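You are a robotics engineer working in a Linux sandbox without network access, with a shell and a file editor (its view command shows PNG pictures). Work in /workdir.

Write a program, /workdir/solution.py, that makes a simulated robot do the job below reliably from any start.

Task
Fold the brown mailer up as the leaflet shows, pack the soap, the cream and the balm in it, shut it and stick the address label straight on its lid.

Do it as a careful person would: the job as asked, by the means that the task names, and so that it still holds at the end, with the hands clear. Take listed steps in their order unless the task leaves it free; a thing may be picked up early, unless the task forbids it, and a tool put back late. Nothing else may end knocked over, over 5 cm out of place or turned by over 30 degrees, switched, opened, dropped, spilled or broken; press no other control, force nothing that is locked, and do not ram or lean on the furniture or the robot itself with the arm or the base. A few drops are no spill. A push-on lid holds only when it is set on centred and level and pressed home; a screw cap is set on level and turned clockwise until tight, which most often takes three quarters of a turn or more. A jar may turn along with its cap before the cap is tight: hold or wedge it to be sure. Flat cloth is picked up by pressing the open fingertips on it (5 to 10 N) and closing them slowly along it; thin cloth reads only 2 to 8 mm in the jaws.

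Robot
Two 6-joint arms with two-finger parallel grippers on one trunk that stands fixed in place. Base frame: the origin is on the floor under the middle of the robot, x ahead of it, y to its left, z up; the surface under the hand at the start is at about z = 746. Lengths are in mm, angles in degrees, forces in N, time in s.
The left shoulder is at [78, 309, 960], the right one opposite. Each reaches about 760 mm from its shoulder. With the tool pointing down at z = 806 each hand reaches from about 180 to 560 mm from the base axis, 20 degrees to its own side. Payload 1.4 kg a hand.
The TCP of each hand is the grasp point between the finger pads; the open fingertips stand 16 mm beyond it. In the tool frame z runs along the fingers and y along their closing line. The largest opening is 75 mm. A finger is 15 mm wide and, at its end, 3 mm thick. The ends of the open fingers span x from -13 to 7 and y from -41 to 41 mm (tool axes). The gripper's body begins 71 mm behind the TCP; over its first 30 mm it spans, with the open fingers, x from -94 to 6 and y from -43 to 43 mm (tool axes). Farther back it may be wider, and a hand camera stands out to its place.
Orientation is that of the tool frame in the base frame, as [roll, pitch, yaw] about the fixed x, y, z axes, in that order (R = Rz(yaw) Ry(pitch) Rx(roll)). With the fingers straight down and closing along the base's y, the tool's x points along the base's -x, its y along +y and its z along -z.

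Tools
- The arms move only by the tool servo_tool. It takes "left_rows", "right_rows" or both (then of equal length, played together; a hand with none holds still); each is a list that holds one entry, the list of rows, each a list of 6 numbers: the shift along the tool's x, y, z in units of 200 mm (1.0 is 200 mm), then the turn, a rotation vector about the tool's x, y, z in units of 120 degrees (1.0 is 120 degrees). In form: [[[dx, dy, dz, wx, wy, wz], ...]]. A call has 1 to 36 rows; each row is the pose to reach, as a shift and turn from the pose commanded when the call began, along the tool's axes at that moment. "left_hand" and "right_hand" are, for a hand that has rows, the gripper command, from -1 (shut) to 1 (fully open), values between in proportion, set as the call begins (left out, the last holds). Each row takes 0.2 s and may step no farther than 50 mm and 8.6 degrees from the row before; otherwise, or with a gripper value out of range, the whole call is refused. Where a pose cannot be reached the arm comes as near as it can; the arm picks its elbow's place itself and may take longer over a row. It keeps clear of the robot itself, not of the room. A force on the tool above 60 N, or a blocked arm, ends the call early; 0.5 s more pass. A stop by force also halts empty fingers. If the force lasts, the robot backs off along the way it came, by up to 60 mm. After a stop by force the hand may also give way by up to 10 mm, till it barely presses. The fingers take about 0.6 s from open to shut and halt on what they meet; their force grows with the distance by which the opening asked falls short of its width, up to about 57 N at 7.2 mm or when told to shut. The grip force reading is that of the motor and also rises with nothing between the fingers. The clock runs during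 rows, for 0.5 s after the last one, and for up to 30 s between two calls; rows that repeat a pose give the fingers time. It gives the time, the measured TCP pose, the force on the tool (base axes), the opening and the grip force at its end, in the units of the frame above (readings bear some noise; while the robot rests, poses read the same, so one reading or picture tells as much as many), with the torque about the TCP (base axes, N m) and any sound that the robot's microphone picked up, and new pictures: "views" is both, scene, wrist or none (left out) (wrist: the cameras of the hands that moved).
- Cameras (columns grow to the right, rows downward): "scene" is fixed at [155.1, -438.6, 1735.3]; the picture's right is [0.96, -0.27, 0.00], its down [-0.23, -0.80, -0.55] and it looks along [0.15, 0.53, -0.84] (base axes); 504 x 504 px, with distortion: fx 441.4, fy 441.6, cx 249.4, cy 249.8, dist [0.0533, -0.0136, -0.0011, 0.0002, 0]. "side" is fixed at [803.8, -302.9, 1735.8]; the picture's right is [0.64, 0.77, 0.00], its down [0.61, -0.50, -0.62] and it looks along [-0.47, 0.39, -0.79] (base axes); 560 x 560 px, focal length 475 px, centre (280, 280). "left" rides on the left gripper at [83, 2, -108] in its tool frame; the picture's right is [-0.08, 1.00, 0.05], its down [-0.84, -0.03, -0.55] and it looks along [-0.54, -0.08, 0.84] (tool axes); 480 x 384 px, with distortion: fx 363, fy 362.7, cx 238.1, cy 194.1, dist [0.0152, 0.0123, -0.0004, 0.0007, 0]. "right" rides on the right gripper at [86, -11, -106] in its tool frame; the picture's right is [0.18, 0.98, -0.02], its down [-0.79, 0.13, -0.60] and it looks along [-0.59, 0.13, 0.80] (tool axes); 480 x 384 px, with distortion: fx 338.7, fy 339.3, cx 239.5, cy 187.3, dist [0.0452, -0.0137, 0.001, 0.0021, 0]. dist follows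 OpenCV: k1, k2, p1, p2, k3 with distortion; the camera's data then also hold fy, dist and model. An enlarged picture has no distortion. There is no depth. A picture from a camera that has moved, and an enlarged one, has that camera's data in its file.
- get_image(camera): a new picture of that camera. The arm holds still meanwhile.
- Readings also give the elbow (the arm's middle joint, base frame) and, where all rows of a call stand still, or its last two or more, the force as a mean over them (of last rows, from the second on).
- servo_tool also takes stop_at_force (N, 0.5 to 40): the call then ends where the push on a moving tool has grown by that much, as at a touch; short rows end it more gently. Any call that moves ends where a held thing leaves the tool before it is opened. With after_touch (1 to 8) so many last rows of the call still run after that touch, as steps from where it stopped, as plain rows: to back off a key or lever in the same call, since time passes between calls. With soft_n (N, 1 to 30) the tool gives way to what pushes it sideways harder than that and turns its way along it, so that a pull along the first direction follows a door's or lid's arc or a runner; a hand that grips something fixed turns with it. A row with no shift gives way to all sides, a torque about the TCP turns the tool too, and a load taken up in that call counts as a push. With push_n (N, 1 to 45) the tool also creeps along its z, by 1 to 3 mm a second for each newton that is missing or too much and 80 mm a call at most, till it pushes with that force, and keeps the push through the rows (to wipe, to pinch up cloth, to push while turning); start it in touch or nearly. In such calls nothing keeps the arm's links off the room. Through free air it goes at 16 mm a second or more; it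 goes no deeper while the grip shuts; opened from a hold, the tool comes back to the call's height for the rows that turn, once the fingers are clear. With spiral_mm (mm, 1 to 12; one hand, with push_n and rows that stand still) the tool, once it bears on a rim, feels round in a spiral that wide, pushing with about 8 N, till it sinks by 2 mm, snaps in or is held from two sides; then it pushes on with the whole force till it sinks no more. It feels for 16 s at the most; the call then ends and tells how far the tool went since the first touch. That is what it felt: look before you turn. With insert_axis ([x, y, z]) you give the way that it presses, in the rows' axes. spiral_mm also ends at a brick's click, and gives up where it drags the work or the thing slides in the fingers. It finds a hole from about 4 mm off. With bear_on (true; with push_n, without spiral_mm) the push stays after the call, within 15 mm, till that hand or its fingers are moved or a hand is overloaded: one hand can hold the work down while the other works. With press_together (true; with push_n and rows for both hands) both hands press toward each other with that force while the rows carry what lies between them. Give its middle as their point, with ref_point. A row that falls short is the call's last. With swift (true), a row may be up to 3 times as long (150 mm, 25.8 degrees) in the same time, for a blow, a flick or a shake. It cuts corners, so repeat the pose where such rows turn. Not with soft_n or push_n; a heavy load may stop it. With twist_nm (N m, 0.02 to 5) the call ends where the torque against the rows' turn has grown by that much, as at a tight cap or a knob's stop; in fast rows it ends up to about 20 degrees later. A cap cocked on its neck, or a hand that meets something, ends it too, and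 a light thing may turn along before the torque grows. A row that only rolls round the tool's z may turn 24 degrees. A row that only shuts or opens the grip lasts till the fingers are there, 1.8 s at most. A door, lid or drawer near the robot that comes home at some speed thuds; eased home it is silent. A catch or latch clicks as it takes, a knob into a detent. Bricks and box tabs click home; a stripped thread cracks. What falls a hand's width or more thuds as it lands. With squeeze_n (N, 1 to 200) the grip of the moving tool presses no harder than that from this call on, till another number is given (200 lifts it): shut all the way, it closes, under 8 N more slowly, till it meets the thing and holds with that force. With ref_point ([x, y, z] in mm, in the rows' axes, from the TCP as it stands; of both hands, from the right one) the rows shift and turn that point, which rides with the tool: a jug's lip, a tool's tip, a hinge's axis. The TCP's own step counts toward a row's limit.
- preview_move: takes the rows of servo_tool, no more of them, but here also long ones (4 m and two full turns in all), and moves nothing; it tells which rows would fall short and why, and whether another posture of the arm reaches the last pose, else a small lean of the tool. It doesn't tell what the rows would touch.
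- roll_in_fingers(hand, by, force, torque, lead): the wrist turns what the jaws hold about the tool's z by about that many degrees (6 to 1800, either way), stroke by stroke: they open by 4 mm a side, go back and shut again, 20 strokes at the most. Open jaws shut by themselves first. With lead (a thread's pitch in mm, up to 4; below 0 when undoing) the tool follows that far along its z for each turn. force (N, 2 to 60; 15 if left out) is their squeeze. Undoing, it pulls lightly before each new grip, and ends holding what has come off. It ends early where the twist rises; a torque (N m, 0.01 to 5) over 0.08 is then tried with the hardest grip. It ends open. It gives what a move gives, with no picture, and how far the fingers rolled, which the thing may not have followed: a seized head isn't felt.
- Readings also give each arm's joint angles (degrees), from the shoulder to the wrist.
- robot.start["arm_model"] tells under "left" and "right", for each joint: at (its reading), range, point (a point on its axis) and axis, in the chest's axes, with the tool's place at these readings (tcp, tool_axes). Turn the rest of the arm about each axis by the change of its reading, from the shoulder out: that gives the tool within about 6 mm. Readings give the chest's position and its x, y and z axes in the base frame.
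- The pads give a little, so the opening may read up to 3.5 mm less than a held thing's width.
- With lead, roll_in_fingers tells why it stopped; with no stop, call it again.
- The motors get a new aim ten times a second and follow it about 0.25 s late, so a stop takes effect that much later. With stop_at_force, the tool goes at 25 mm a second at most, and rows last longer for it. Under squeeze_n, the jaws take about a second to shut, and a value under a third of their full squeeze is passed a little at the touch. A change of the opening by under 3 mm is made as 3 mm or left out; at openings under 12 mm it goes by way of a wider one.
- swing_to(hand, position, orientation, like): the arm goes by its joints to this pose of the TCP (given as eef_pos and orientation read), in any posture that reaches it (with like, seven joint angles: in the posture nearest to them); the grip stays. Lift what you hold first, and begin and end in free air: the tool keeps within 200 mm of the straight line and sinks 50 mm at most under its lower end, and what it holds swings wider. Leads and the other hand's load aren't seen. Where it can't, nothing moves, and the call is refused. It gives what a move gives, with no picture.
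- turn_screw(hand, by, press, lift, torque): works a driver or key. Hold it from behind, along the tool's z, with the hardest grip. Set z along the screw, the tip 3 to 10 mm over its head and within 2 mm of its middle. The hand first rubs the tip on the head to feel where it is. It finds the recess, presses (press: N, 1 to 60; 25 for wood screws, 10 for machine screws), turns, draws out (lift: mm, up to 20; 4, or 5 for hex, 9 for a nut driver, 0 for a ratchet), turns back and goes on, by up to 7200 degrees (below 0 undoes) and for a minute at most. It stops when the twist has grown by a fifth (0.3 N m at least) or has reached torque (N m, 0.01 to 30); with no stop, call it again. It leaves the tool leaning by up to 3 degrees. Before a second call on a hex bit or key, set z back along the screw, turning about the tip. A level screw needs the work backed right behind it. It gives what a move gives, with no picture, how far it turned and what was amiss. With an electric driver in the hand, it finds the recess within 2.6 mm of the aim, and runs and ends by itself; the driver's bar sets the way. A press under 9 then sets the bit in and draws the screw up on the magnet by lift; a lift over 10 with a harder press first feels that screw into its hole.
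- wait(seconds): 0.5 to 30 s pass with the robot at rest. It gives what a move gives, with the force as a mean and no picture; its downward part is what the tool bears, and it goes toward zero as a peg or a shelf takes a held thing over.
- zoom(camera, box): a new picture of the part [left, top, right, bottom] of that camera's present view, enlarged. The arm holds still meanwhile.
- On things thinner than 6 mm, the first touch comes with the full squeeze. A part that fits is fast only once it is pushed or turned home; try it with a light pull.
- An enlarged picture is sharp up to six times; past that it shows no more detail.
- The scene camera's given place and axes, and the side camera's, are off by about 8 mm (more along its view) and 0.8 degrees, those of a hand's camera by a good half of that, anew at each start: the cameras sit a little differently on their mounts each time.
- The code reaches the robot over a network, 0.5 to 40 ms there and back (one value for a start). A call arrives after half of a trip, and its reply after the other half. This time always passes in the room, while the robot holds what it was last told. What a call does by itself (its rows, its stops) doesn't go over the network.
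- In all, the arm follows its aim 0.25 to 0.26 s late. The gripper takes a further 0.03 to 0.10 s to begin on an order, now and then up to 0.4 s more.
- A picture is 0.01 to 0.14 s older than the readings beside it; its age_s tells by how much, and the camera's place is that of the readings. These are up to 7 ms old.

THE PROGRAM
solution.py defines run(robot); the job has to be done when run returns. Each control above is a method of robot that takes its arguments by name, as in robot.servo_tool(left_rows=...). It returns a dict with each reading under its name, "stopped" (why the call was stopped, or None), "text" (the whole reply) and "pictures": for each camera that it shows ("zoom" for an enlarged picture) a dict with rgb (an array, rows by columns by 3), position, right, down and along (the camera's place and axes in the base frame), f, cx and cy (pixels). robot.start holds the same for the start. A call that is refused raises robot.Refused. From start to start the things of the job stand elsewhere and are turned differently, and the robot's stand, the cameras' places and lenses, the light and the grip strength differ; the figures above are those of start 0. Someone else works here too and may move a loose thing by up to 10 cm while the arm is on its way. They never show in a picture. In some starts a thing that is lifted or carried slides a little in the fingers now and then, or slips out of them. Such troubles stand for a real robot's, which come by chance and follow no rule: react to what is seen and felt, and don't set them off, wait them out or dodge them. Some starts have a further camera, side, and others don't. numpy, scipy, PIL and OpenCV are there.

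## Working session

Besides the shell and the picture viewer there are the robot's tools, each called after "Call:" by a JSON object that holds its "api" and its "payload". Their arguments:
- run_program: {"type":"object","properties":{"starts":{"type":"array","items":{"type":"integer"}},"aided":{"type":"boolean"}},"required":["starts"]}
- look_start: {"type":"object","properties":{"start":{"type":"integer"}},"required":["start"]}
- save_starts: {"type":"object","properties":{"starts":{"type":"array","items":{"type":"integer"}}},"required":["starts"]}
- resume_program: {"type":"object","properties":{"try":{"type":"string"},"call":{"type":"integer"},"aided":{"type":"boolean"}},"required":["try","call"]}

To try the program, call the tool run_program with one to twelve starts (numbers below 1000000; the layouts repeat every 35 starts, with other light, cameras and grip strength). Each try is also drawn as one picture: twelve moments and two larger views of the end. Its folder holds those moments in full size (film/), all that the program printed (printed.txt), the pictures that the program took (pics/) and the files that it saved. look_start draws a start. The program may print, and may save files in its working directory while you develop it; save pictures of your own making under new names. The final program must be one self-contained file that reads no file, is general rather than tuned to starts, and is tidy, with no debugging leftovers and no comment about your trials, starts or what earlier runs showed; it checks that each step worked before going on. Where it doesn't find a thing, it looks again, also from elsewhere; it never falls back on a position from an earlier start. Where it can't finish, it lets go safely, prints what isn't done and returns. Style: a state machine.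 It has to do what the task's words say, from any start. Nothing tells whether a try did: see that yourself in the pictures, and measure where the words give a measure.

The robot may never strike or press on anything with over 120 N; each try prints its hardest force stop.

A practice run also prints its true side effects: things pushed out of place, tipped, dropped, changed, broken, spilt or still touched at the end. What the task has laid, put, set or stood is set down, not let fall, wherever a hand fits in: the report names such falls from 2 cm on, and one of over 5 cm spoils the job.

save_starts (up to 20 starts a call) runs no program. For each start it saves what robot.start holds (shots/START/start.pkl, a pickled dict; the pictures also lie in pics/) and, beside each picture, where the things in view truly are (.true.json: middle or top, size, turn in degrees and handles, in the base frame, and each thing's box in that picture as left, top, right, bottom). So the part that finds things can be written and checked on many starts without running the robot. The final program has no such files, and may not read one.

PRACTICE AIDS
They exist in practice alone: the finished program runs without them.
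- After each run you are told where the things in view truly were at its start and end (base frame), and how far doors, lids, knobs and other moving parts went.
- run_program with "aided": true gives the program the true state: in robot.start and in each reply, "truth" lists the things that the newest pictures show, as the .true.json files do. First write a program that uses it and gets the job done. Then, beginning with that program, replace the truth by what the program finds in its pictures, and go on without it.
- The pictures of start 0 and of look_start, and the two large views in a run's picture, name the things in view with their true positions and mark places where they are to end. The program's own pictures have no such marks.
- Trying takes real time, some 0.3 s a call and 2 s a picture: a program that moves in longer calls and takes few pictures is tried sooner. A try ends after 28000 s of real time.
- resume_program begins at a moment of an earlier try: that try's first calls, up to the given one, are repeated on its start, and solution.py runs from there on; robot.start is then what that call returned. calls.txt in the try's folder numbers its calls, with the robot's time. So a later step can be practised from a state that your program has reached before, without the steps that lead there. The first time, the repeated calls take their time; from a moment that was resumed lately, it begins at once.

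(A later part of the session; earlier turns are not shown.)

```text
truly, parts that move: right drawer of the table slides from 0 (shut) to 310 (open) mm: 45.2 at the start, 45.2 to 45.2 on the way, 45.2 at the end; brown mailer right inner wall turns from 90 (shut) to 0 (open) degrees: 0 at the start, 0 to 0 on the way, 0 at the end; brown mailer right wall top turns from 90 (shut) to 0 (open) degrees: 0 at the start, 0 to 0 on the way, 0 at the end; brown mailer left front ear turns from 90 (shut) to 0 (open) degrees: -0 at the start, -0 to -0 on the way, -0 at the end; brown mailer right back ear turns from 90 (shut) to 0 (open) degrees: 0 at the start, 0 to 0 on the way, 0 at the end; brown mailer right lid wing turns from 90 (shut) to 0 (open) degrees: 0 at the start, 0 to 0 on the way, 0 at the end; brown mailer front wall turns from 90 (shut) to 0 (open) degrees: 0 at the start, 0 to 0 on the way, 0 at the end; brown mailer left outer wall turns from 90 (shut) to 0 (open) degrees: -0 at the start, -0 to -0 on the way, -0 at the end
survey: the left hand's camera does not make out the blank
survey: the right hand's camera does not make out the blank
survey: the right hand's camera does not make out the blank

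start 187: the program ran to its end; ended at 652 s after 366 calls; force stops 0; side effects: order front is still touched; order left dust is still touched; order left inner is still touched; order right front ear is still touched; picture: runs/082_start187/film.png
truly, at the start (base frame, mm): brown mailer middle [456.0, -34.0, 748.0], turned -69.0 degrees; soap middle [529.0, 409.0, 762.0], turned 45.0 degrees; brown mailer inside top [459.0, -32.0, 749.0], turned -69.0 degrees; cream middle [531.0, 305.0, 761.0], turned 13.0 degrees; balm middle [562.0, 228.0, 762.0], turned 23.0 degrees; address label middle [506.0, -427.0, 822.0], turned -80.0 degrees; brown mailer front wall middle [374.0, -65.0, 748.0], turned to 0.0 degrees (shut 90.0, open 0.0); brown mailer left front ear middle [332.0, 48.0, 748.0], turned to -0.0 degrees (shut 90.0, open 0.0); brown mailer right front ear middle [417.0, -177.0, 748.0], turned to -0.0 degrees (shut 90.0, open 0.0); brown mailer left outer wall middle [410.0, 88.0, 748.0], turned to -0.0 degrees (shut 90.0, open 0.0); brown mailer right outer wall middle [501.0, -155.0, 748.0], turned to -0.0 degrees (shut 90.0, open 0.0); brown mailer left wall top middle [397.0, 121.0, 748.0], turned to 0.0 degrees (shut 90.0, open 0.0); brown mailer right wall top middle [514.0, -188.0, 748.0], turned to 0.0 degrees (shut 90.0, open 0.0); brown mailer left inner wall middle [385.0, 153.0, 748.0], turned to 0.0 degrees (shut 90.0, open 0.0); brown mailer right inner wall middle [526.0, -220.0, 748.0], turned to 0.0 degrees (shut 90.0, open 0.0); brown mailer back wall middle [538.0, -3.0, 748.0], turned to -0.0 degrees (shut 90.0, open 0.0)
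truly, at the end (base frame, mm): brown mailer middle [431.0, -75.0, 748.0], turned -84.0 degrees; soap middle [529.0, 409.0, 762.0], turned 45.0 degrees; brown mailer inside top [435.0, -75.0, 749.0], turned -84.0 degrees; cream middle [531.0, 305.0, 761.0], turned 13.0 degrees; balm middle [562.0, 228.0, 762.0], turned 23.0 degrees; address label middle [506.0, -427.0, 822.0], turned -80.0 degrees; brown mailer left back ear middle [456.0, 20.0, 780.0], turned to 97.0 degrees (shut 90.0, open 0.0); brown mailer left inner wall middle [423.0, 8.0, 809.0], turned to 93.6 degrees (shut 90.0, open 0.0); brown mailer left lid wing middle [489.0, 42.0, 866.0], turned to 6.7 degrees (shut 90.0, open 0.0); brown mailer left wall top middle [419.0, 38.0, 812.0], turned to 22.8 degrees (shut 90.0, open 0.0); brown mailer front wall middle [375.0, -81.0, 779.0], turned to 89.9 degrees (shut 90.0, open 0.0); brown mailer left outer wall middle [420.0, 31.0, 779.0], turned to 75.1 degrees (shut 90.0, open 0.0); brown mailer right front ear middle [384.0, -200.0, 778.0], turned to -7.0 degrees (shut 90.0, open 0.0); brown mailer left front ear middle [390.0, 16.0, 778.0], turned to 91.0 degrees (shut 90.0, open 0.0); brown mailer lid middle [503.0, -68.0, 865.0], turned to -4.9 degrees (shut 90.0, open 0.0); brown mailer back wall middle [490.0, -69.0, 779.0], turned to 84.6 degrees (shut 90.0, open 0.0)
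truly, parts that move: brown mailer front wall turns from 90 (shut) to 0 (open) degrees: 0 at the start, 0 to 148.8 on the way, 89.9 at the end; brown mailer left front ear turns from 90 (shut) to 0 (open) degrees: -0 at the start, -29.4 to 161.3 on the way, 91 at the end; brown mailer right front ear turns from 90 (shut) to 0 (open) degrees: -0 at the start, -29.4 to 0.7 on the way, -7 at the end; brown mailer left outer wall turns from 90 (shut) to 0 (open) degrees: -0 at the start, -0 to 90.6 on the way, 75.1 at the end; brown mailer right outer wall turns from 90 (shut) to 0 (open) degrees: -0 at the start, -0 to 3.6 on the way, 0.4 at the end; brown mailer left wall top turns from 90 (shut) to 0 (open) degrees: 0 at the start, -24 to 98.8 on the way, 22.8 at the end; brown mailer right wall top turns from 90 (shut) to 0 (open) degrees: 0 at the start, 0 to 1.8 on the way, 1.1 at the end; brown mailer left inner wall turns from 90 (shut) to 0 (open) degrees: 0 at the start, 0 to 155.6 on the way, 93.6 at the end
roll left: the tabs of the left wall did not click home
roll left: the tabs of the left wall did not click home
roll left: the left wall is not in the fingers

start 188: the program ran to its end; ended at 1052 s after 541 calls; force stops 0; side effects: order lid is still touched; picture: runs/082_start188/film.png
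truly, at the start (base frame, mm): brown mailer middle [460.0, -99.0, 757.0], turned -151.0 degrees; soap middle [492.0, 472.0, 770.0], turned -82.0 degrees; brown mailer inside top [462.0, -103.0, 758.0], turned -151.0 degrees; cream middle [463.0, 401.0, 770.0], turned 163.0 degrees; balm middle [428.0, 335.0, 770.0], turned 60.0 degrees; address label middle [416.0, -419.0, 831.0], turned -75.0 degrees; label feeder middle [441.0, -412.0, 793.0], turned -75.0 degrees; teal t-shirt middle [383.0, -616.0, 792.0], its own corners (two of the hem, then the upper outer ends) [[378.0, -695.0, 757.0], [371.0, -621.0, 757.0], [479.0, -572.0, 756.0], [298.0, -665.0, 756.0]], the middle of its top edge [401.0, -533.0, 760.0], 19% lying open; brown mailer right lid wing middle [448.0, -306.0, 757.0], turned to 0.0 degrees (shut 90.0, open 0.0); brown mailer right back ear middle [396.0, -233.0, 757.0], turned to 0.0 degrees (shut 90.0, open 0.0); brown mailer right inner wall middle [285.0, -195.0, 757.0], turned to 0.0 degrees (shut 90.0, open 0.0); brown mailer right wall top middle [315.0, -179.0, 757.0], turned to -0.0 degrees (shut 90.0, open 0.0); order board middle [463.0, 399.0, 758.0], turned -7.0 degrees; brown mailer right outer wall middle [346.0, -162.0, 757.0], turned to -0.0 degrees (shut 90.0, open 0.0); right drawer of the table middle [475.0, -324.0, 660.0], slid to 0.0 (shut 0.0, open 310.0); brown mailer lid middle [544.0, -252.0, 757.0], turned to -0.0 degrees (shut 90.0, open 0.0)
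truly, at the end (base frame, mm): brown mailer middle [419.0, 76.0, 757.0], turned -79.0 degrees; soap middle [405.0, 73.0, 785.0], turned 104.0 degrees; cream middle [435.0, 84.0, 767.0], turned 103.0 degrees; balm middle [392.0, 73.0, 767.0], turned -79.0 degrees; address label middle [416.0, -419.0, 831.0], turned -75.0 degrees; brown mailer tuck flap middle [346.0, 62.0, 810.0], turned to 47.5 degrees (shut 90.0, open 0.0); brown mailer front wall middle [364.0, 65.0, 788.0], turned to 90.6 degrees (shut 90.0, open 0.0); brown mailer lid middle [419.0, 77.0, 824.0], turned to 84.2 degrees (shut 90.0, open 0.0); brown mailer right lid wing middle [434.0, -9.0, 801.0], turned to 90.5 degrees (shut 90.0, open 0.0); brown mailer left lid wing middle [400.0, 162.0, 801.0], turned to 89.3 degrees (shut 90.0, open 0.0); brown mailer right wall top middle [438.0, -17.0, 821.0], turned to 80.4 degrees (shut 90.0, open 0.0); brown mailer left front ear middle [369.0, 164.0, 787.0], turned to 89.5 degrees (shut 90.0, open 0.0); brown mailer left wall top middle [400.0, 170.0, 821.0], turned to 79.8 degrees (shut 90.0, open 0.0); brown mailer right inner wall middle [437.0, -13.0, 790.0], turned to 98.8 degrees (shut 90.0, open 0.0); brown mailer left inner wall middle [401.0, 166.0, 790.0], turned to 99.5 degrees (shut 90.0, open 0.0); brown mailer back wall middle [474.0, 88.0, 789.0], turned to 91.1 degrees (shut 90.0, open 0.0)
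truly, parts that move: brown mailer right lid wing turns from 90 (shut) to 0 (open) degrees: 0 at the start, 0 to 156.2 on the way, 90.5 at the end; brown mailer right back ear turns from 90 (shut) to 0 (open) degrees: 0 at the start, -32.4 to 163.3 on the way, 89.5 at the end; brown mailer right inner wall turns from 90 (shut) to 0 (open) degrees: 0 at the start, -0.3 to 113.2 on the way, 98.8 at the end; brown mailer right wall top turns from 90 (shut) to 0 (open) degrees: -0 at the start, -0 to 99 on the way, 80.4 at the end; brown mailer right outer wall turns from 90 (shut) to 0 (open) degrees: -0 at the start, -0 to 90.6 on the way, 89.6 at the end; right drawer of the table slides from 0 (shut) to 310 (open) mm: 0 at the start, 0 to 0 on the way, 0 at the end; brown mailer lid turns from 90 (shut) to 0 (open) degrees: -0 at the start, -5.7 to 87.8 on the way, 84.2 at the end; brown mailer back wall turns from 90 (shut) to 0 (open) degrees: -0 at the start, -0.4 to 149.4 on the way, 91.1 at the end
lid: a move of the right and left hand ended early
letting go: there is no free way for the right hand
lid: there is no free way for the right hand
letting go: there is no free way for the right hand
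lid: the right hand has no room for its move

start 189: the program ran to its end; ended at 358 s after 202 calls; force stops 1, the hardest at 60 N; side effects: order right inner is still touched; picture: runs/082_start189/film.png
truly, at the start (base frame, mm): brown mailer middle [425.0, -149.0, 749.0], turned -77.0 degrees; soap middle [388.0, 312.0, 762.0], turned 88.0 degrees; brown mailer inside top [429.0, -148.0, 750.0], turned -77.0 degrees; cream middle [442.0, 364.0, 762.0], turned -44.0 degrees; balm middle [515.0, 387.0, 763.0], turned 25.0 degrees; address label middle [381.0, -447.0, 823.0], turned -112.0 degrees; brown mailer front wall middle [340.0, -169.0, 749.0], turned to 0.0 degrees (shut 90.0, open 0.0); brown mailer left front ear middle [313.0, -52.0, 749.0], turned to -0.0 degrees (shut 90.0, open 0.0); brown mailer left inner wall middle [379.0, 45.0, 749.0], turned to 0.0 degrees (shut 90.0, open 0.0); brown mailer left outer wall middle [395.0, -23.0, 749.0], turned to -0.0 degrees (shut 90.0, open 0.0); brown mailer left wall top middle [387.0, 11.0, 749.0], turned to 0.0 degrees (shut 90.0, open 0.0); brown mailer right front ear middle [369.0, -286.0, 749.0], turned to -0.0 degrees (shut 90.0, open 0.0); brown mailer back wall middle [511.0, -129.0, 749.0], turned to -0.0 degrees (shut 90.0, open 0.0); brown mailer left back ear middle [482.0, -12.0, 749.0], turned to 0.0 degrees (shut 90.0, open 0.0); brown mailer right outer wall middle [455.0, -276.0, 749.0], turned to -0.0 degrees (shut 90.0, open 0.0); brown mailer right wall top middle [463.0, -309.0, 749.0], turned to 0.0 degrees (shut 90.0, open 0.0)
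truly, at the end (base frame, mm): brown mailer middle [302.0, -108.0, 749.0], turned -61.0 degrees; soap middle [388.0, 312.0, 762.0], turned 88.0 degrees; brown mailer inside top [306.0, -106.0, 750.0], turned -61.0 degrees; cream middle [442.0, 364.0, 762.0], turned -44.0 degrees; balm middle [515.0, 387.0, 763.0], turned 25.0 degrees; address label middle [381.0, -447.0, 823.0], turned -112.0 degrees; brown mailer right inner wall middle [400.0, -281.0, 749.0], turned to 0.5 degrees (shut 90.0, open 0.0); brown mailer right wall top middle [383.0, -252.0, 749.0], turned to -0.4 degrees (shut 90.0, open 0.0); brown mailer right outer wall middle [366.0, -221.0, 749.0], turned to -0.0 degrees (shut 90.0, open 0.0); brown mailer right front ear middle [288.0, -253.0, 763.0], turned to 0.1 degrees (shut 90.0, open 0.0); brown mailer right back ear middle [416.0, -180.0, 779.0], turned to -15.6 degrees (shut 90.0, open 0.0); brown mailer tuck flap middle [356.0, -78.0, 950.0], turned to -0.0 degrees (shut 90.0, open 0.0); brown mailer right lid wing middle [408.0, -175.0, 867.0], turned to 0.0 degrees (shut 90.0, open 0.0); brown mailer left lid wing middle [300.0, 17.0, 867.0], turned to 1.3 degrees (shut 90.0, open 0.0); label feeder middle [405.0, -456.0, 785.0], turned -112.0 degrees; brown mailer lid middle [354.0, -79.0, 867.0], turned to 0.0 degrees (shut 90.0, open 0.0)
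truly, parts that move: brown mailer front wall turns from 90 (shut) to 0 (open) degrees: 0 at the start, 0 to 64.1 on the way, 27.6 at the end; brown mailer left front ear turns from 90 (shut) to 0 (open) degrees: -0 at the start, -3.5 to 0.1 on the way, 0 at the end; brown mailer left inner wall turns from 90 (shut) to 0 (open) degrees: 0 at the start, 0 to 16.5 on the way, 4.1 at the end; brown mailer left outer wall turns from 90 (shut) to 0 (open) degrees: -0 at the start, -0 to 8.9 on the way, 0.1 at the end; brown mailer left wall top turns from 90 (shut) to 0 (open) degrees: 0 at the start, 0 to 33.7 on the way, 14.5 at the end; brown mailer right front ear turns from 90 (shut) to 0 (open) degrees: -0 at the start, -1.5 to 0.2 on the way, 0.1 at the end; brown mailer back wall turns from 90 (shut) to 0 (open) degrees: -0 at the start, -0.3 to 150.5 on the way, 88.6 at the end; brown mailer left back ear turns from 90 (shut) to 0 (open) degrees: 0 at the start, -35.1 to 7 on the way, -15.6 at the end
prop: a move of the left hand ended early
front: the left hand has no room for its move
front: the left hand has no room for its move

start 190: the program ran to its end; ended at 1116 s after 579 calls; force stops 0; side effects: order flap is still touched; order right dust is still touched; picture: runs/082_start190/film.png
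truly, at the start (base frame, mm): brown mailer middle [475.0, 45.0, 758.0], turned -72.0 degrees; soap middle [484.0, 372.0, 772.0], turned 83.0 degrees; brown mailer inside top [479.0, 46.0, 759.0], turned -72.0 degrees; cream middle [558.0, 443.0, 771.0], turned -29.0 degrees; balm middle [610.0, 507.0, 771.0], turned -12.0 degrees; address label middle [454.0, -439.0, 832.0], turned -91.0 degrees; brown mailer front wall middle [392.0, 18.0, 758.0], turned to 0.0 degrees (shut 90.0, open 0.0); brown mailer right front ear middle [429.0, -96.0, 758.0], turned to -0.0 degrees (shut 90.0, open 0.0); brown mailer left front ear middle [356.0, 133.0, 758.0], turned to -0.0 degrees (shut 90.0, open 0.0); brown mailer right outer wall middle [515.0, -79.0, 758.0], turned to -0.0 degrees (shut 90.0, open 0.0); brown mailer right wall top middle [526.0, -112.0, 758.0], turned to 0.0 degrees (shut 90.0, open 0.0); brown mailer left outer wall middle [436.0, 169.0, 758.0], turned to -0.0 degrees (shut 90.0, open 0.0); brown mailer right inner wall middle [536.0, -145.0, 758.0], turned to 0.0 degrees (shut 90.0, open 0.0); brown mailer left wall top middle [425.0, 202.0, 758.0], turned to 0.0 degrees (shut 90.0, open 0.0); brown mailer back wall middle [559.0, 72.0, 758.0], turned to -0.0 degrees (shut 90.0, open 0.0); brown mailer left inner wall middle [415.0, 235.0, 758.0], turned to 0.0 degrees (shut 90.0, open 0.0)
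truly, at the end (base frame, mm): brown mailer middle [254.0, 38.0, 712.0], turned -90.0 degrees; soap middle [212.0, 35.0, 715.0], turned -90.0 degrees; brown mailer inside top [257.0, 39.0, 716.0], turned -90.0 degrees; cream middle [235.0, 31.0, 710.0], turned -90.0 degrees; balm middle [214.0, 33.0, 693.0], turned -90.0 degrees; address label middle [454.0, -439.0, 832.0], turned -91.0 degrees; label feeder middle [480.0, -440.0, 794.0], turned -91.0 degrees; teal t-shirt middle [383.0, -631.0, 793.0], its own corners (two of the hem, then the upper outer ends) [[377.0, -710.0, 758.0], [371.0, -637.0, 758.0], [480.0, -589.0, 757.0], [297.0, -679.0, 757.0]], the middle of its top edge [402.0, -549.0, 761.0], 19% lying open; brown mailer left lid wing middle [202.0, 137.0, 803.0], turned to 91.0 degrees (shut 90.0, open 0.0); brown mailer left wall top middle [214.0, 139.0, 750.0], turned to 81.4 degrees (shut 90.0, open 0.0); brown mailer left back ear middle [260.0, 138.0, 745.0], turned to 89.6 degrees (shut 90.0, open 0.0); brown mailer left outer wall middle [235.0, 139.0, 725.0], turned to 89.6 degrees (shut 90.0, open 0.0); order board middle [565.0, 428.0, 759.0], turned 136.0 degrees; brown mailer left inner wall middle [234.0, 132.0, 727.0], turned to 97.9 degrees (shut 90.0, open 0.0); brown mailer tuck flap middle [146.0, 57.0, 869.0], turned to 31.8 degrees (shut 90.0, open 0.0); brown mailer left front ear middle [211.0, 133.0, 704.0], turned to 89.7 degrees (shut 90.0, open 0.0)
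truly, parts that move: brown mailer front wall turns from 90 (shut) to 0 (open) degrees: 0 at the start, 0 to 147.4 on the way, 89.5 at the end; brown mailer right front ear turns from 90 (shut) to 0 (open) degrees: -0 at the start, -24 to 164.3 on the way, 89.5 at the end; brown mailer left front ear turns from 90 (shut) to 0 (open) degrees: -0 at the start, -24 to 165.7 on the way, 89.7 at the end; brown mailer right outer wall turns from 90 (shut) to 0 (open) degrees: -0 at the start, -2 to 90.6 on the way, 89.6 at the end; brown mailer right wall top turns from 90 (shut) to 0 (open) degrees: 0 at the start, -0.3 to 98.7 on the way, 81.5 at the end; brown mailer left outer wall turns from 90 (shut) to 0 (open) degrees: -0 at the start, -0 to 90.6 on the way, 89.6 at the end; brown mailer right inner wall turns from 90 (shut) to 0 (open) degrees: 0 at the start, 0 to 107.2 on the way, 97.8 at the end; brown mailer left wall top turns from 90 (shut) to 0 (open) degrees: 0 at the start, 0 to 98.7 on the way, 81.4 at the end
lid: the mailer cannot be made out
lid: the mailer cannot be made out
lid: the mailer cannot be made out

start 191: the program ran to its end; ended at 427 s after 241 calls; force stops 0; side effects: order right side is still touched; order right inner is still touched; picture: runs/082_start191/film.png
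truly, at the start (base frame, mm): brown mailer middle [314.0, -2.0, 757.0], turned -78.0 degrees; soap middle [401.0, 388.0, 771.0], turned 76.0 degrees; brown mailer inside top [318.0, -1.0, 759.0], turned -78.0 degrees; cream middle [306.0, 416.0, 771.0], turned -57.0 degrees; balm middle [227.0, 423.0, 770.0], turned 139.0 degrees; address label middle [416.0, -330.0, 831.0], turned -88.0 degrees; brown mailer front wall middle [228.0, -21.0, 757.0], turned to -0.0 degrees (shut 90.0, open 0.0); order board middle [303.0, 416.0, 759.0], turned -104.0 degrees; brown mailer right front ear middle [255.0, -138.0, 757.0], turned to -0.0 degrees (shut 90.0, open 0.0); brown mailer right outer wall middle [341.0, -129.0, 757.0], turned to -0.0 degrees (shut 90.0, open 0.0); brown mailer back wall middle [400.0, 17.0, 757.0], turned to -0.0 degrees (shut 90.0, open 0.0); brown mailer right wall top middle [349.0, -163.0, 757.0], turned to 0.0 degrees (shut 90.0, open 0.0); brown mailer right back ear middle [424.0, -101.0, 757.0], turned to 0.0 degrees (shut 90.0, open 0.0); brown mailer left front ear middle [204.0, 97.0, 757.0], turned to -0.0 degrees (shut 90.0, open 0.0); brown mailer left inner wall middle [271.0, 192.0, 757.0], turned to 0.0 degrees (shut 90.0, open 0.0); brown mailer left outer wall middle [286.0, 125.0, 757.0], turned to -0.0 degrees (shut 90.0, open 0.0)
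truly, at the end (base frame, mm): brown mailer middle [358.0, 4.0, 757.0], turned -79.0 degrees; soap middle [401.0, 388.0, 771.0], turned 76.0 degrees; brown mailer inside top [362.0, 5.0, 759.0], turned -79.0 degrees; cream middle [306.0, 416.0, 771.0], turned -57.0 degrees; balm middle [227.0, 423.0, 770.0], turned 139.0 degrees; address label middle [416.0, -330.0, 831.0], turned -88.0 degrees; brown mailer right inner wall middle [397.0, -191.0, 757.0], turned to -0.2 degrees (shut 90.0, open 0.0); brown mailer right wall top middle [390.0, -157.0, 757.0], turned to 0.2 degrees (shut 90.0, open 0.0); brown mailer right outer wall middle [383.0, -123.0, 757.0], turned to -0.0 degrees (shut 90.0, open 0.0); brown mailer right back ear middle [444.0, -101.0, 787.0], turned to -9.0 degrees (shut 90.0, open 0.0); brown mailer right front ear middle [298.0, -130.0, 767.0], turned to 1.3 degrees (shut 90.0, open 0.0); brown mailer right lid wing middle [447.0, -90.0, 875.0], turned to 0.0 degrees (shut 90.0, open 0.0); label feeder middle [442.0, -330.0, 793.0], turned -88.0 degrees; brown mailer left lid wing middle [403.0, 126.0, 875.0], turned to 2.3 degrees (shut 90.0, open 0.0); brown mailer back wall middle [417.0, 16.0, 789.0], turned to 83.5 degrees (shut 90.0, open 0.0); brown mailer tuck flap middle [434.0, 19.0, 957.0], turned to 0.1 degrees (shut 90.0, open 0.0)
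truly, parts that move: brown mailer front wall turns from 90 (shut) to 0 (open) degrees: -0 at the start, -1.2 to 48.7 on the way, 17.9 at the end; brown mailer right front ear turns from 90 (shut) to 0 (open) degrees: -0 at the start, -0 to 1.3 on the way, 1.3 at the end; brown mailer right outer wall turns from 90 (shut) to 0 (open) degrees: -0 at the start, -0 to 2.9 on the way, -0 at the end; brown mailer back wall turns from 90 (shut) to 0 (open) degrees: -0 at the start, -0.3 to 142.6 on the way, 83.5 at the end; brown mailer right wall top turns from 90 (shut) to 0 (open) degrees: 0 at the start, 0 to 0.4 on the way, 0.2 at the end; brown mailer right back ear turns from 90 (shut) to 0 (open) degrees: 0 at the start, -15.3 to 0 on the way, -9 at the end; brown mailer left front ear turns from 90 (shut) to 0 (open) degrees: -0 at the start, -1 to 0.1 on the way, 0 at the end; brown mailer left inner wall turns from 90 (shut) to 0 (open) degrees: 0 at the start, -0.4 to 21.7 on the way, 8.9 at the end
back: a move of the left hand ended early
front: the left hand has no room for its move
front: the left hand has no room for its move

start 192: the program ran to its end; ended at 1081 s after 572 calls; force stops 0; side effects: order label on the floor; picture: runs/082_start192/film.png
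truly, at the start (base frame, mm): brown mailer middle [466.0, -68.0, 758.0], turned -129.0 degrees; soap middle [497.0, 419.0, 772.0], turned 4.0 degrees; brown mailer inside top [469.0, -70.0, 759.0], turned -129.0 degrees; cream middle [483.0, 329.0, 772.0], turned -149.0 degrees; balm middle [473.0, 260.0, 771.0], turned -9.0 degrees; address label middle [401.0, -457.0, 832.0], turned -75.0 degrees; brown mailer right front ear middle [323.0, -107.0, 758.0], turned to -0.0 degrees (shut 90.0, open 0.0); brown mailer right outer wall middle [384.0, -169.0, 758.0], turned to -0.0 degrees (shut 90.0, open 0.0); brown mailer right wall top middle [363.0, -196.0, 758.0], turned to 0.0 degrees (shut 90.0, open 0.0); brown mailer right inner wall middle [341.0, -223.0, 758.0], turned to 0.0 degrees (shut 90.0, open 0.0); brown mailer front wall middle [398.0, -13.0, 758.0], turned to 0.0 degrees (shut 90.0, open 0.0); brown mailer right back ear middle [458.0, -216.0, 758.0], turned to 0.0 degrees (shut 90.0, open 0.0); brown mailer back wall middle [535.0, -123.0, 758.0], turned to -0.0 degrees (shut 90.0, open 0.0); brown mailer left front ear middle [474.0, 80.0, 758.0], turned to -0.0 degrees (shut 90.0, open 0.0); brown mailer right lid wing middle [533.0, -264.0, 758.0], turned to 0.0 degrees (shut 90.0, open 0.0); brown mailer left outer wall middle [548.0, 33.0, 758.0], turned to -0.0 degrees (shut 90.0, open 0.0)
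truly, at the end (base frame, mm): 
truly, parts that move: brown mailer right front ear turns from 90 (shut) to 0 (open) degrees: -0 at the start, -27.8 to 163 on the way, 89.5 at the end; brown mailer right outer wall turns from 90 (shut) to 0 (open) degrees: -0 at the start, -0.4 to 90.5 on the way, 89.7 at the end; brown mailer right wall top turns from 90 (shut) to 0 (open) degrees: 0 at the start, 0 to 98.9 on the way, 79.6 at the end; brown mailer right inner wall turns from 90 (shut) to 0 (open) degrees: 0 at the start, 0 to 110.3 on the way, 99.7 at the end; brown mailer front wall turns from 90 (shut) to 0 (open) degrees: 0 at the start, 0 to 148.4 on the way, 89.6 at the end; brown mailer right back ear turns from 90 (shut) to 0 (open) degrees: 0 at the start, -37 to 159.9 on the way, 89.5 at the end; brown mailer back wall turns from 90 (shut) to 0 (open) degrees: -0 at the start, -0.3 to 150.3 on the way, 90.8 at the end; brown mailer left front ear turns from 90 (shut) to 0 (open) degrees: -0 at the start, -27.8 to 165.3 on the way, 89.5 at the end
peel: the label is not in the fingers
peel: the label cannot be found
peel: the label cannot be found

start 193: the program ran to its end; ended at 1027 s after 519 calls; force stops 0; side effects: none; picture: runs/082_start193/film.png
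truly, at the start (base frame, mm): brown mailer middle [459.0, 63.0, 750.0], turned -119.0 degrees; soap middle [468.0, 531.0, 763.0], turned 107.0 degrees; brown mailer inside top [462.0, 61.0, 751.0], turned -119.0 degrees; cream middle [485.0, 451.0, 764.0], turned -150.0 degrees; balm middle [529.0, 373.0, 764.0], turned 99.0 degrees; address label middle [392.0, -375.0, 823.0], turned -119.0 degrees; label feeder middle [415.0, -388.0, 786.0], turned -119.0 degrees; teal t-shirt middle [347.0, -591.0, 785.0], its own corners (two of the hem, then the upper outer ends) [[344.0, -670.0, 750.0], [335.0, -596.0, 749.0], [442.0, -544.0, 749.0], [263.0, -642.0, 749.0]], the middle of its top edge [363.0, -507.0, 753.0], 19% lying open; right drawer of the table middle [432.0, -297.0, 653.0], slid to 0.0 (shut 0.0, open 310.0); brown mailer right inner wall middle [361.0, -111.0, 750.0], turned to 0.0 degrees (shut 90.0, open 0.0); washcloth middle [557.0, -558.0, 770.0], its own corners [[545.0, -606.0, 751.0], [619.0, -520.0, 751.0], [523.0, -536.0, 787.0], [462.0, -625.0, 751.0]], 28% lying open; brown mailer right wall top middle [378.0, -81.0, 750.0], turned to 0.0 degrees (shut 90.0, open 0.0); brown mailer right back ear middle [475.0, -84.0, 750.0], turned to 0.0 degrees (shut 90.0, open 0.0); brown mailer right outer wall middle [395.0, -51.0, 750.0], turned to -0.0 degrees (shut 90.0, open 0.0); brown mailer right lid wing middle [557.0, -119.0, 750.0], turned to 0.0 degrees (shut 90.0, open 0.0); order board middle [507.0, 453.0, 751.0], turned 11.0 degrees
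truly, at the end (base frame, mm): brown mailer middle [384.0, 18.0, 750.0], turned -91.0 degrees; soap middle [364.0, 18.0, 760.0], turned -92.0 degrees; cream middle [405.0, 17.0, 760.0], turned 88.0 degrees; balm middle [535.0, 466.0, 764.0], turned 99.0 degrees; address label middle [389.0, 18.0, 812.0], turned -91.0 degrees; label feeder middle [415.0, -388.0, 786.0], turned -119.0 degrees; teal t-shirt middle [347.0, -591.0, 785.0], its own corners (two of the hem, then the upper outer ends) [[344.0, -670.0, 750.0], [335.0, -596.0, 749.0], [442.0, -544.0, 749.0], [263.0, -642.0, 749.0]], the middle of its top edge [363.0, -507.0, 753.0], 19% lying open; order board middle [506.0, 452.0, 751.0], turned 11.0 degrees; brown mailer left wall top middle [387.0, 113.0, 813.0], turned to 80.6 degrees (shut 90.0, open 0.0); right drawer of the table middle [432.0, -297.0, 653.0], slid to 0.0 (shut 0.0, open 310.0); brown mailer left front ear middle [355.0, 113.0, 780.0], turned to 89.5 degrees (shut 90.0, open 0.0); washcloth middle [557.0, -558.0, 770.0], its own corners [[545.0, -606.0, 751.0], [619.0, -520.0, 751.0], [523.0, -536.0, 787.0], [462.0, -625.0, 751.0]], 28% lying open; brown mailer left outer wall middle [387.0, 116.0, 781.0], turned to 89.6 degrees (shut 90.0, open 0.0); brown mailer right wall top middle [382.0, -78.0, 813.0], turned to 78.9 degrees (shut 90.0, open 0.0); brown mailer left inner wall middle [386.0, 109.0, 783.0], turned to 98.6 degrees (shut 90.0, open 0.0); left drawer of the table middle [448.0, 303.0, 653.0], slid to 0.0 (shut 0.0, open 310.0)
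truly, parts that move: right drawer of the table slides from 0 (shut) to 310 (open) mm: 0 at the start, 0 to 0 on the way, 0 at the end; brown mailer right inner wall turns from 90 (shut) to 0 (open) degrees: 0 at the start, -0.1 to 108.9 on the way, 100.3 at the end; brown mailer right wall top turns from 90 (shut) to 0 (open) degrees: 0 at the start, 0 to 98.3 on the way, 78.9 at the end; brown mailer right back ear turns from 90 (shut) to 0 (open) degrees: 0 at the start, -46.2 to 167.9 on the way, 89.5 at the end; brown mailer right outer wall turns from 90 (shut) to 0 (open) degrees: -0 at the start, -0.2 to 90.6 on the way, 89.7 at the end; brown mailer right lid wing turns from 90 (shut) to 0 (open) degrees: 0 at the start, 0 to 161.7 on the way, 91.6 at the end; brown mailer left front ear turns from 90 (shut) to 0 (open) degrees: -0 at the start, -26.7 to 164.5 on the way, 89.5 at the end; left drawer of the table slides from 0 (shut) to 310 (open) mm: 0 at the start, 0 to 0 on the way, 0 at the end
pick balm: the balm is not in the fingers
The mailer is packed, shut and labelled.

start 194: the program ran to its end; ended at 1022 s after 527 calls; force stops 0; side effects: none; picture: runs/082_start194/film.png
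truly, at the start (base frame, mm): brown mailer middle [391.0, 2.0, 749.0], turned -143.0 degrees; soap middle [422.0, 281.0, 762.0], turned 15.0 degrees; brown mailer inside top [393.0, -1.0, 750.0], turned -143.0 degrees; cream middle [493.0, 302.0, 762.0], turned 94.0 degrees; balm middle [561.0, 362.0, 762.0], turned 8.0 degrees; address label middle [329.0, -423.0, 822.0], turned -86.0 degrees; label feeder middle [355.0, -422.0, 785.0], turned -86.0 degrees; teal t-shirt middle [309.0, -652.0, 784.0], its own corners (two of the hem, then the upper outer ends) [[307.0, -732.0, 749.0], [297.0, -658.0, 749.0], [403.0, -605.0, 748.0], [226.0, -705.0, 748.0]], the middle of its top edge [323.0, -569.0, 752.0], 19% lying open; brown mailer right lid wing middle [408.0, -204.0, 749.0], turned to 0.0 degrees (shut 90.0, open 0.0); right drawer of the table middle [389.0, -357.0, 652.0], slid to 0.0 (shut 0.0, open 310.0); brown mailer right back ear middle [347.0, -139.0, 749.0], turned to 0.0 degrees (shut 90.0, open 0.0); washcloth middle [518.0, -617.0, 769.0], its own corners [[507.0, -664.0, 750.0], [579.0, -577.0, 750.0], [484.0, -595.0, 787.0], [424.0, -685.0, 750.0]], 28% lying open; brown mailer right inner wall middle [232.0, -118.0, 749.0], turned to 0.0 degrees (shut 90.0, open 0.0); order board middle [493.0, 328.0, 750.0], turned 123.0 degrees; brown mailer right wall top middle [259.0, -97.0, 749.0], turned to 0.0 degrees (shut 90.0, open 0.0); brown mailer tuck flap middle [546.0, -203.0, 749.0], turned to -0.0 degrees (shut 90.0, open 0.0)
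truly, at the end (base frame, mm): brown mailer middle [393.0, 2.0, 749.0], turned -46.0 degrees; brown mailer inside top [396.0, 5.0, 750.0], turned -46.0 degrees; cream middle [404.0, 15.0, 760.0], turned 131.0 degrees; balm middle [380.0, -12.0, 759.0], turned -46.0 degrees; address label middle [396.0, 4.0, 811.0], turned -46.0 degrees; label feeder middle [355.0, -422.0, 785.0], turned -86.0 degrees; teal t-shirt middle [309.0, -652.0, 784.0], its own corners (two of the hem, then the upper outer ends) [[307.0, -732.0, 749.0], [297.0, -658.0, 749.0], [403.0, -605.0, 748.0], [226.0, -705.0, 748.0]], the middle of its top edge [323.0, -569.0, 752.0], 19% lying open; right drawer of the table middle [389.0, -357.0, 652.0], slid to 0.0 (shut 0.0, open 310.0); order board middle [493.0, 328.0, 750.0], turned 123.0 degrees; left drawer of the table middle [344.0, 244.0, 652.0], slid to 51.3 (shut 0.0, open 310.0); washcloth middle [518.0, -617.0, 769.0], its own corners [[507.0, -664.0, 750.0], [579.0, -577.0, 750.0], [484.0, -595.0, 787.0], [424.0, -685.0, 750.0]], 28% lying open; brown mailer left wall top middle [327.0, 71.0, 812.0], turned to 83.0 degrees (shut 90.0, open 0.0); brown mailer left back ear middle [350.0, 93.0, 779.0], turned to 89.5 degrees (shut 90.0, open 0.0); brown mailer left outer wall middle [325.0, 74.0, 781.0], turned to 89.6 degrees (shut 90.0, open 0.0); brown mailer left inner wall middle [330.0, 68.0, 782.0], turned to 96.3 degrees (shut 90.0, open 0.0); brown mailer right front ear middle [436.0, -88.0, 779.0], turned to 89.5 degrees (shut 90.0, open 0.0)
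truly, parts that move: brown mailer right lid wing turns from 90 (shut) to 0 (open) degrees: 0 at the start, 0 to 156.1 on the way, 90.7 at the end; right drawer of the table slides from 0 (shut) to 310 (open) mm: 0 at the start, 0 to 0 on the way, 0 at the end; brown mailer right back ear turns from 90 (shut) to 0 (open) degrees: 0 at the start, -38.4 to 163.9 on the way, 89.5 at the end; brown mailer right inner wall turns from 90 (shut) to 0 (open) degrees: 0 at the start, -0.3 to 110.8 on the way, 97.1 at the end; brown mailer right wall top turns from 90 (shut) to 0 (open) degrees: 0 at the start, 0 to 98.9 on the way, 82.2 at the end; brown mailer tuck flap turns from 90 (shut) to 0 (open) degrees: -0 at the start, -1.4 to 111.2 on the way, 88.1 at the end; left drawer of the table slides from 0 (shut) to 310 (open) mm: 51.3 at the start, 51.3 to 51.3 on the way, 51.3 at the end; brown mailer back wall turns from 90 (shut) to 0 (open) degrees: -0 at the start, -0.4 to 150.9 on the way, 90.9 at the end
The mailer is packed, shut and labelled.

start 195: the program ran to its end; ended at 596 s after 338 calls; force stops 0; side effects: order front is still touched; order lid is still touched; order left dust is still touched; order left inner is still touched; picture: runs/082_start195/film.png
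truly, at the start (base frame, mm): brown mailer middle [331.0, 84.0, 757.0], turned -127.0 degrees; soap middle [469.0, 439.0, 770.0], turned -121.0 degrees; brown mailer inside top [334.0, 82.0, 759.0], turned -127.0 degrees; cream middle [494.0, 528.0, 770.0], turned 170.0 degrees; balm middle [528.0, 571.0, 771.0], turned -15.0 degrees; address label middle [313.0, -273.0, 831.0], turned -101.0 degrees; brown mailer right outer wall middle [254.0, -20.0, 757.0], turned to -0.0 degrees (shut 90.0, open 0.0); brown mailer front wall middle [261.0, 136.0, 757.0], turned to 0.0 degrees (shut 90.0, open 0.0); brown mailer right wall top middle [233.0, -48.0, 757.0], turned to 0.0 degrees (shut 90.0, open 0.0); brown mailer right back ear middle [329.0, -64.0, 757.0], turned to 0.0 degrees (shut 90.0, open 0.0); brown mailer back wall middle [402.0, 32.0, 757.0], turned to -0.0 degrees (shut 90.0, open 0.0); brown mailer right inner wall middle [213.0, -76.0, 757.0], turned to 0.0 degrees (shut 90.0, open 0.0); brown mailer left front ear middle [333.0, 232.0, 757.0], turned to -0.0 degrees (shut 90.0, open 0.0); brown mailer left outer wall middle [408.0, 189.0, 757.0], turned to -0.0 degrees (shut 90.0, open 0.0); brown mailer right lid wing middle [406.0, -109.0, 757.0], turned to 0.0 degrees (shut 90.0, open 0.0); brown mailer lid middle [471.0, -20.0, 757.0], turned to -0.0 degrees (shut 90.0, open 0.0)
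truly, at the end (base frame, mm): brown mailer middle [415.0, 73.0, 757.0], turned -84.0 degrees; soap middle [469.0, 439.0, 770.0], turned -121.0 degrees; brown mailer inside top [419.0, 74.0, 759.0], turned -84.0 degrees; cream middle [494.0, 528.0, 770.0], turned 170.0 degrees; balm middle [528.0, 571.0, 771.0], turned -15.0 degrees; address label middle [313.0, -273.0, 831.0], turned -101.0 degrees; brown mailer left back ear middle [442.0, 164.0, 790.0], turned to 107.0 degrees (shut 90.0, open 0.0); brown mailer left inner wall middle [405.0, 173.0, 819.0], turned to 67.8 degrees (shut 90.0, open 0.0); brown mailer front wall middle [359.0, 68.0, 789.0], turned to 90.1 degrees (shut 90.0, open 0.0); brown mailer left lid wing middle [475.0, 190.0, 875.0], turned to 0.0 degrees (shut 90.0, open 0.0); brown mailer left wall top middle [402.0, 205.0, 813.0], turned to 50.5 degrees (shut 90.0, open 0.0); brown mailer left outer wall middle [403.0, 189.0, 784.0], turned to 56.4 degrees (shut 90.0, open 0.0); brown mailer right front ear middle [368.0, -52.0, 788.0], turned to -4.7 degrees (shut 90.0, open 0.0); brown mailer left front ear middle [374.0, 162.0, 788.0], turned to 97.4 degrees (shut 90.0, open 0.0); brown mailer back wall middle [474.0, 79.0, 789.0], turned to 84.2 degrees (shut 90.0, open 0.0); brown mailer lid middle [486.0, 80.0, 874.0], turned to -3.2 degrees (shut 90.0, open 0.0)
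truly, parts that move: brown mailer right outer wall turns from 90 (shut) to 0 (open) degrees: -0 at the start, -0 to 4 on the way, 0.2 at the end; brown mailer front wall turns from 90 (shut) to 0 (open) degrees: 0 at the start, 0 to 145.3 on the way, 90.1 at the end; brown mailer right wall top turns from 90 (shut) to 0 (open) degrees: 0 at the start, -0.4 to 1.7 on the way, 1 at the end; brown mailer right back ear turns from 90 (shut) to 0 (open) degrees: 0 at the start, -29.6 to 0.2 on the way, -11.6 at the end; brown mailer back wall turns from 90 (shut) to 0 (open) degrees: -0 at the start, -0.4 to 148.7 on the way, 84.2 at the end; brown mailer right inner wall turns from 90 (shut) to 0 (open) degrees: 0 at the start, 0 to 1.3 on the way, 1.2 at the end; brown mailer left front ear turns from 90 (shut) to 0 (open) degrees: -0 at the start, -20.1 to 164 on the way, 97.4 at the end; brown mailer left outer wall turns from 90 (shut) to 0 (open) degrees: -0 at the start, -0 to 90.6 on the way, 56.4 at the end
roll left: the tabs of the left wall did not click home
roll left: the left wall is not in the fingers
roll left: the left wall is not in the fingers
```

```bash
cd /workdir && tools/sm 082 -w | cut -c1-260 | head -150; wc -l src/*.py
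```

```text
184 | 325:UNSOUND | 373:UNSOUND | 434:UNSOUND | 440:OFF [ 1.3  2.4 -0.4] | 459:tuck 82/88 | lid x3 | label off [ 2.3 -0. 0.8 0. 0. 0.5 | END rub
185 | 331 stow cream: !the cream has slipped out of the fingers <stow> | 495:UNSOUND | 501:lid 44/35 | lid x3 | 530:OFF [ 2.4  0.5 -0.1] | label off [1.5 0.9 1.4 0. 0. 1.  | END rub
186 | 55 survey: !the left hand's camera does not make out the blank <> | 85 survey: !the right hand's camera does not make out the blank <> | 115 survey: !the right hand's camera does not make out the blank <> | END survey
187 | align x3 | 275 roll left: !the tabs of the left wall did not click home <> | 293:Ltop 64/52,LfrontE 79/89 | 301:LfrontE 81/89 | 334 roll left: !the tabs of the left wall did not click home <> | 358:Linner 62/90 | 364 roll left: !the left wall is not in t
188 | 272:Linner 89/101 | 284:Linner 88/101 | 418:Linner 88/101 | 429:Linner 88/101 | 440:Linner 88/101 | 466:Linner 87/100 | 472:UNSOUND,Linner 87/100 | 501:UNSOUND,tuck 99/67,lid 66/76,Linner 87/100,OFF [ 8.  -2.2  1.4] | 507:UNSOUND,tuck 105/71,lid 67/83,Li
189 | 120 prop: !a move of the left hand ended early <raise_back,shove> | 133 lost 0.20 | 161 lost 0.24 | back x2 | 186 front: !the left hand has no room for its move <set_front> | 200 front: !the left hand has no room for its move <set_front> | END front
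190 | front x2 | 310:OFF [-0.3 -2.3 -0. ] | 448:UNSOUND,tuck 100/44,lid 21/5,OFF [61.9  0.1 -0.1] | 454:UNSOUND,lid 38/14,OFF [140.   -2.9   0.5] | 473 lost 0.01 | 481 lost 0.09 | 489 lost 0.11 | 497 lost 0.09 | 501 lid: !the mailer cannot be made out <> | 511
191 | 128:Ltop 15/2 | 142:Ltop 14/2 | 148:Ltop 14/2 | 162:Ltop 15/2 | prop x3 | 182 lost 0.22 | 193 back: !a move of the left hand ended early <set_back,go> | back x3 | 225 front: !the left hand has no room for its move <set_front> | 237:Linner -7/9,Ltop 20/2 
192 | 452:UNSOUND | 458:tuck 118/102 | lid x3 | 502 peel: !the label is not in the fingers <> | 512:Rwing 78/93 | 536 peel: !the label cannot be found <> | 542 peel {'heard': 'thud'} | 570 peel: !the label cannot be found <> | END peel
193 | 323 pick balm: !the balm is not in the fingers <> | 371:Rinner 89/101 | 382:Rinner 89/101 | 406:Rinner 88/100 | 433:Rinner 88/100 | 443:UNSOUND | 449:UNSOUND | 468:UNSOUND,Rinner 88/100 | lid x3 | 477:UNSOUND,Lwing 62/89 | 513:UNSOUND,Rinner 88/100 | lab
194 | 459:tuck 96/88 | lid x3 | 478:tuck 96/88 | 487:tuck 96/88 | 521:tuck 96/88 | label off [ 3.3 2. 1.1 0. 0. -0.2 | END rub
195 | 258 roll left: !the tabs of the left wall did not click home <> | 276:LfrontE 80/89 | 284:LfrontE 81/89 | 292:LfrontE 83/89 | 298 roll left: !the left wall is not in the fingers <> | 336 roll left: !the left wall is not in the fingers <> | END roll left
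   164 src/a_kin.py
   312 src/b_card.py
   265 src/b_fit.py
   357 src/c_rig.py
   140 src/d_plan.py
   183 src/e_survey.py
   235 src/f_moves.py
   302 src/g_sight.py
   206 src/h_walls.py
   174 src/i_sides.py
    83 src/j_pack.py
   161 src/k_lid.py
   142 src/m_label.py
   311 src/n_job.py
   150 src/z_dev.py
  3185 total
```

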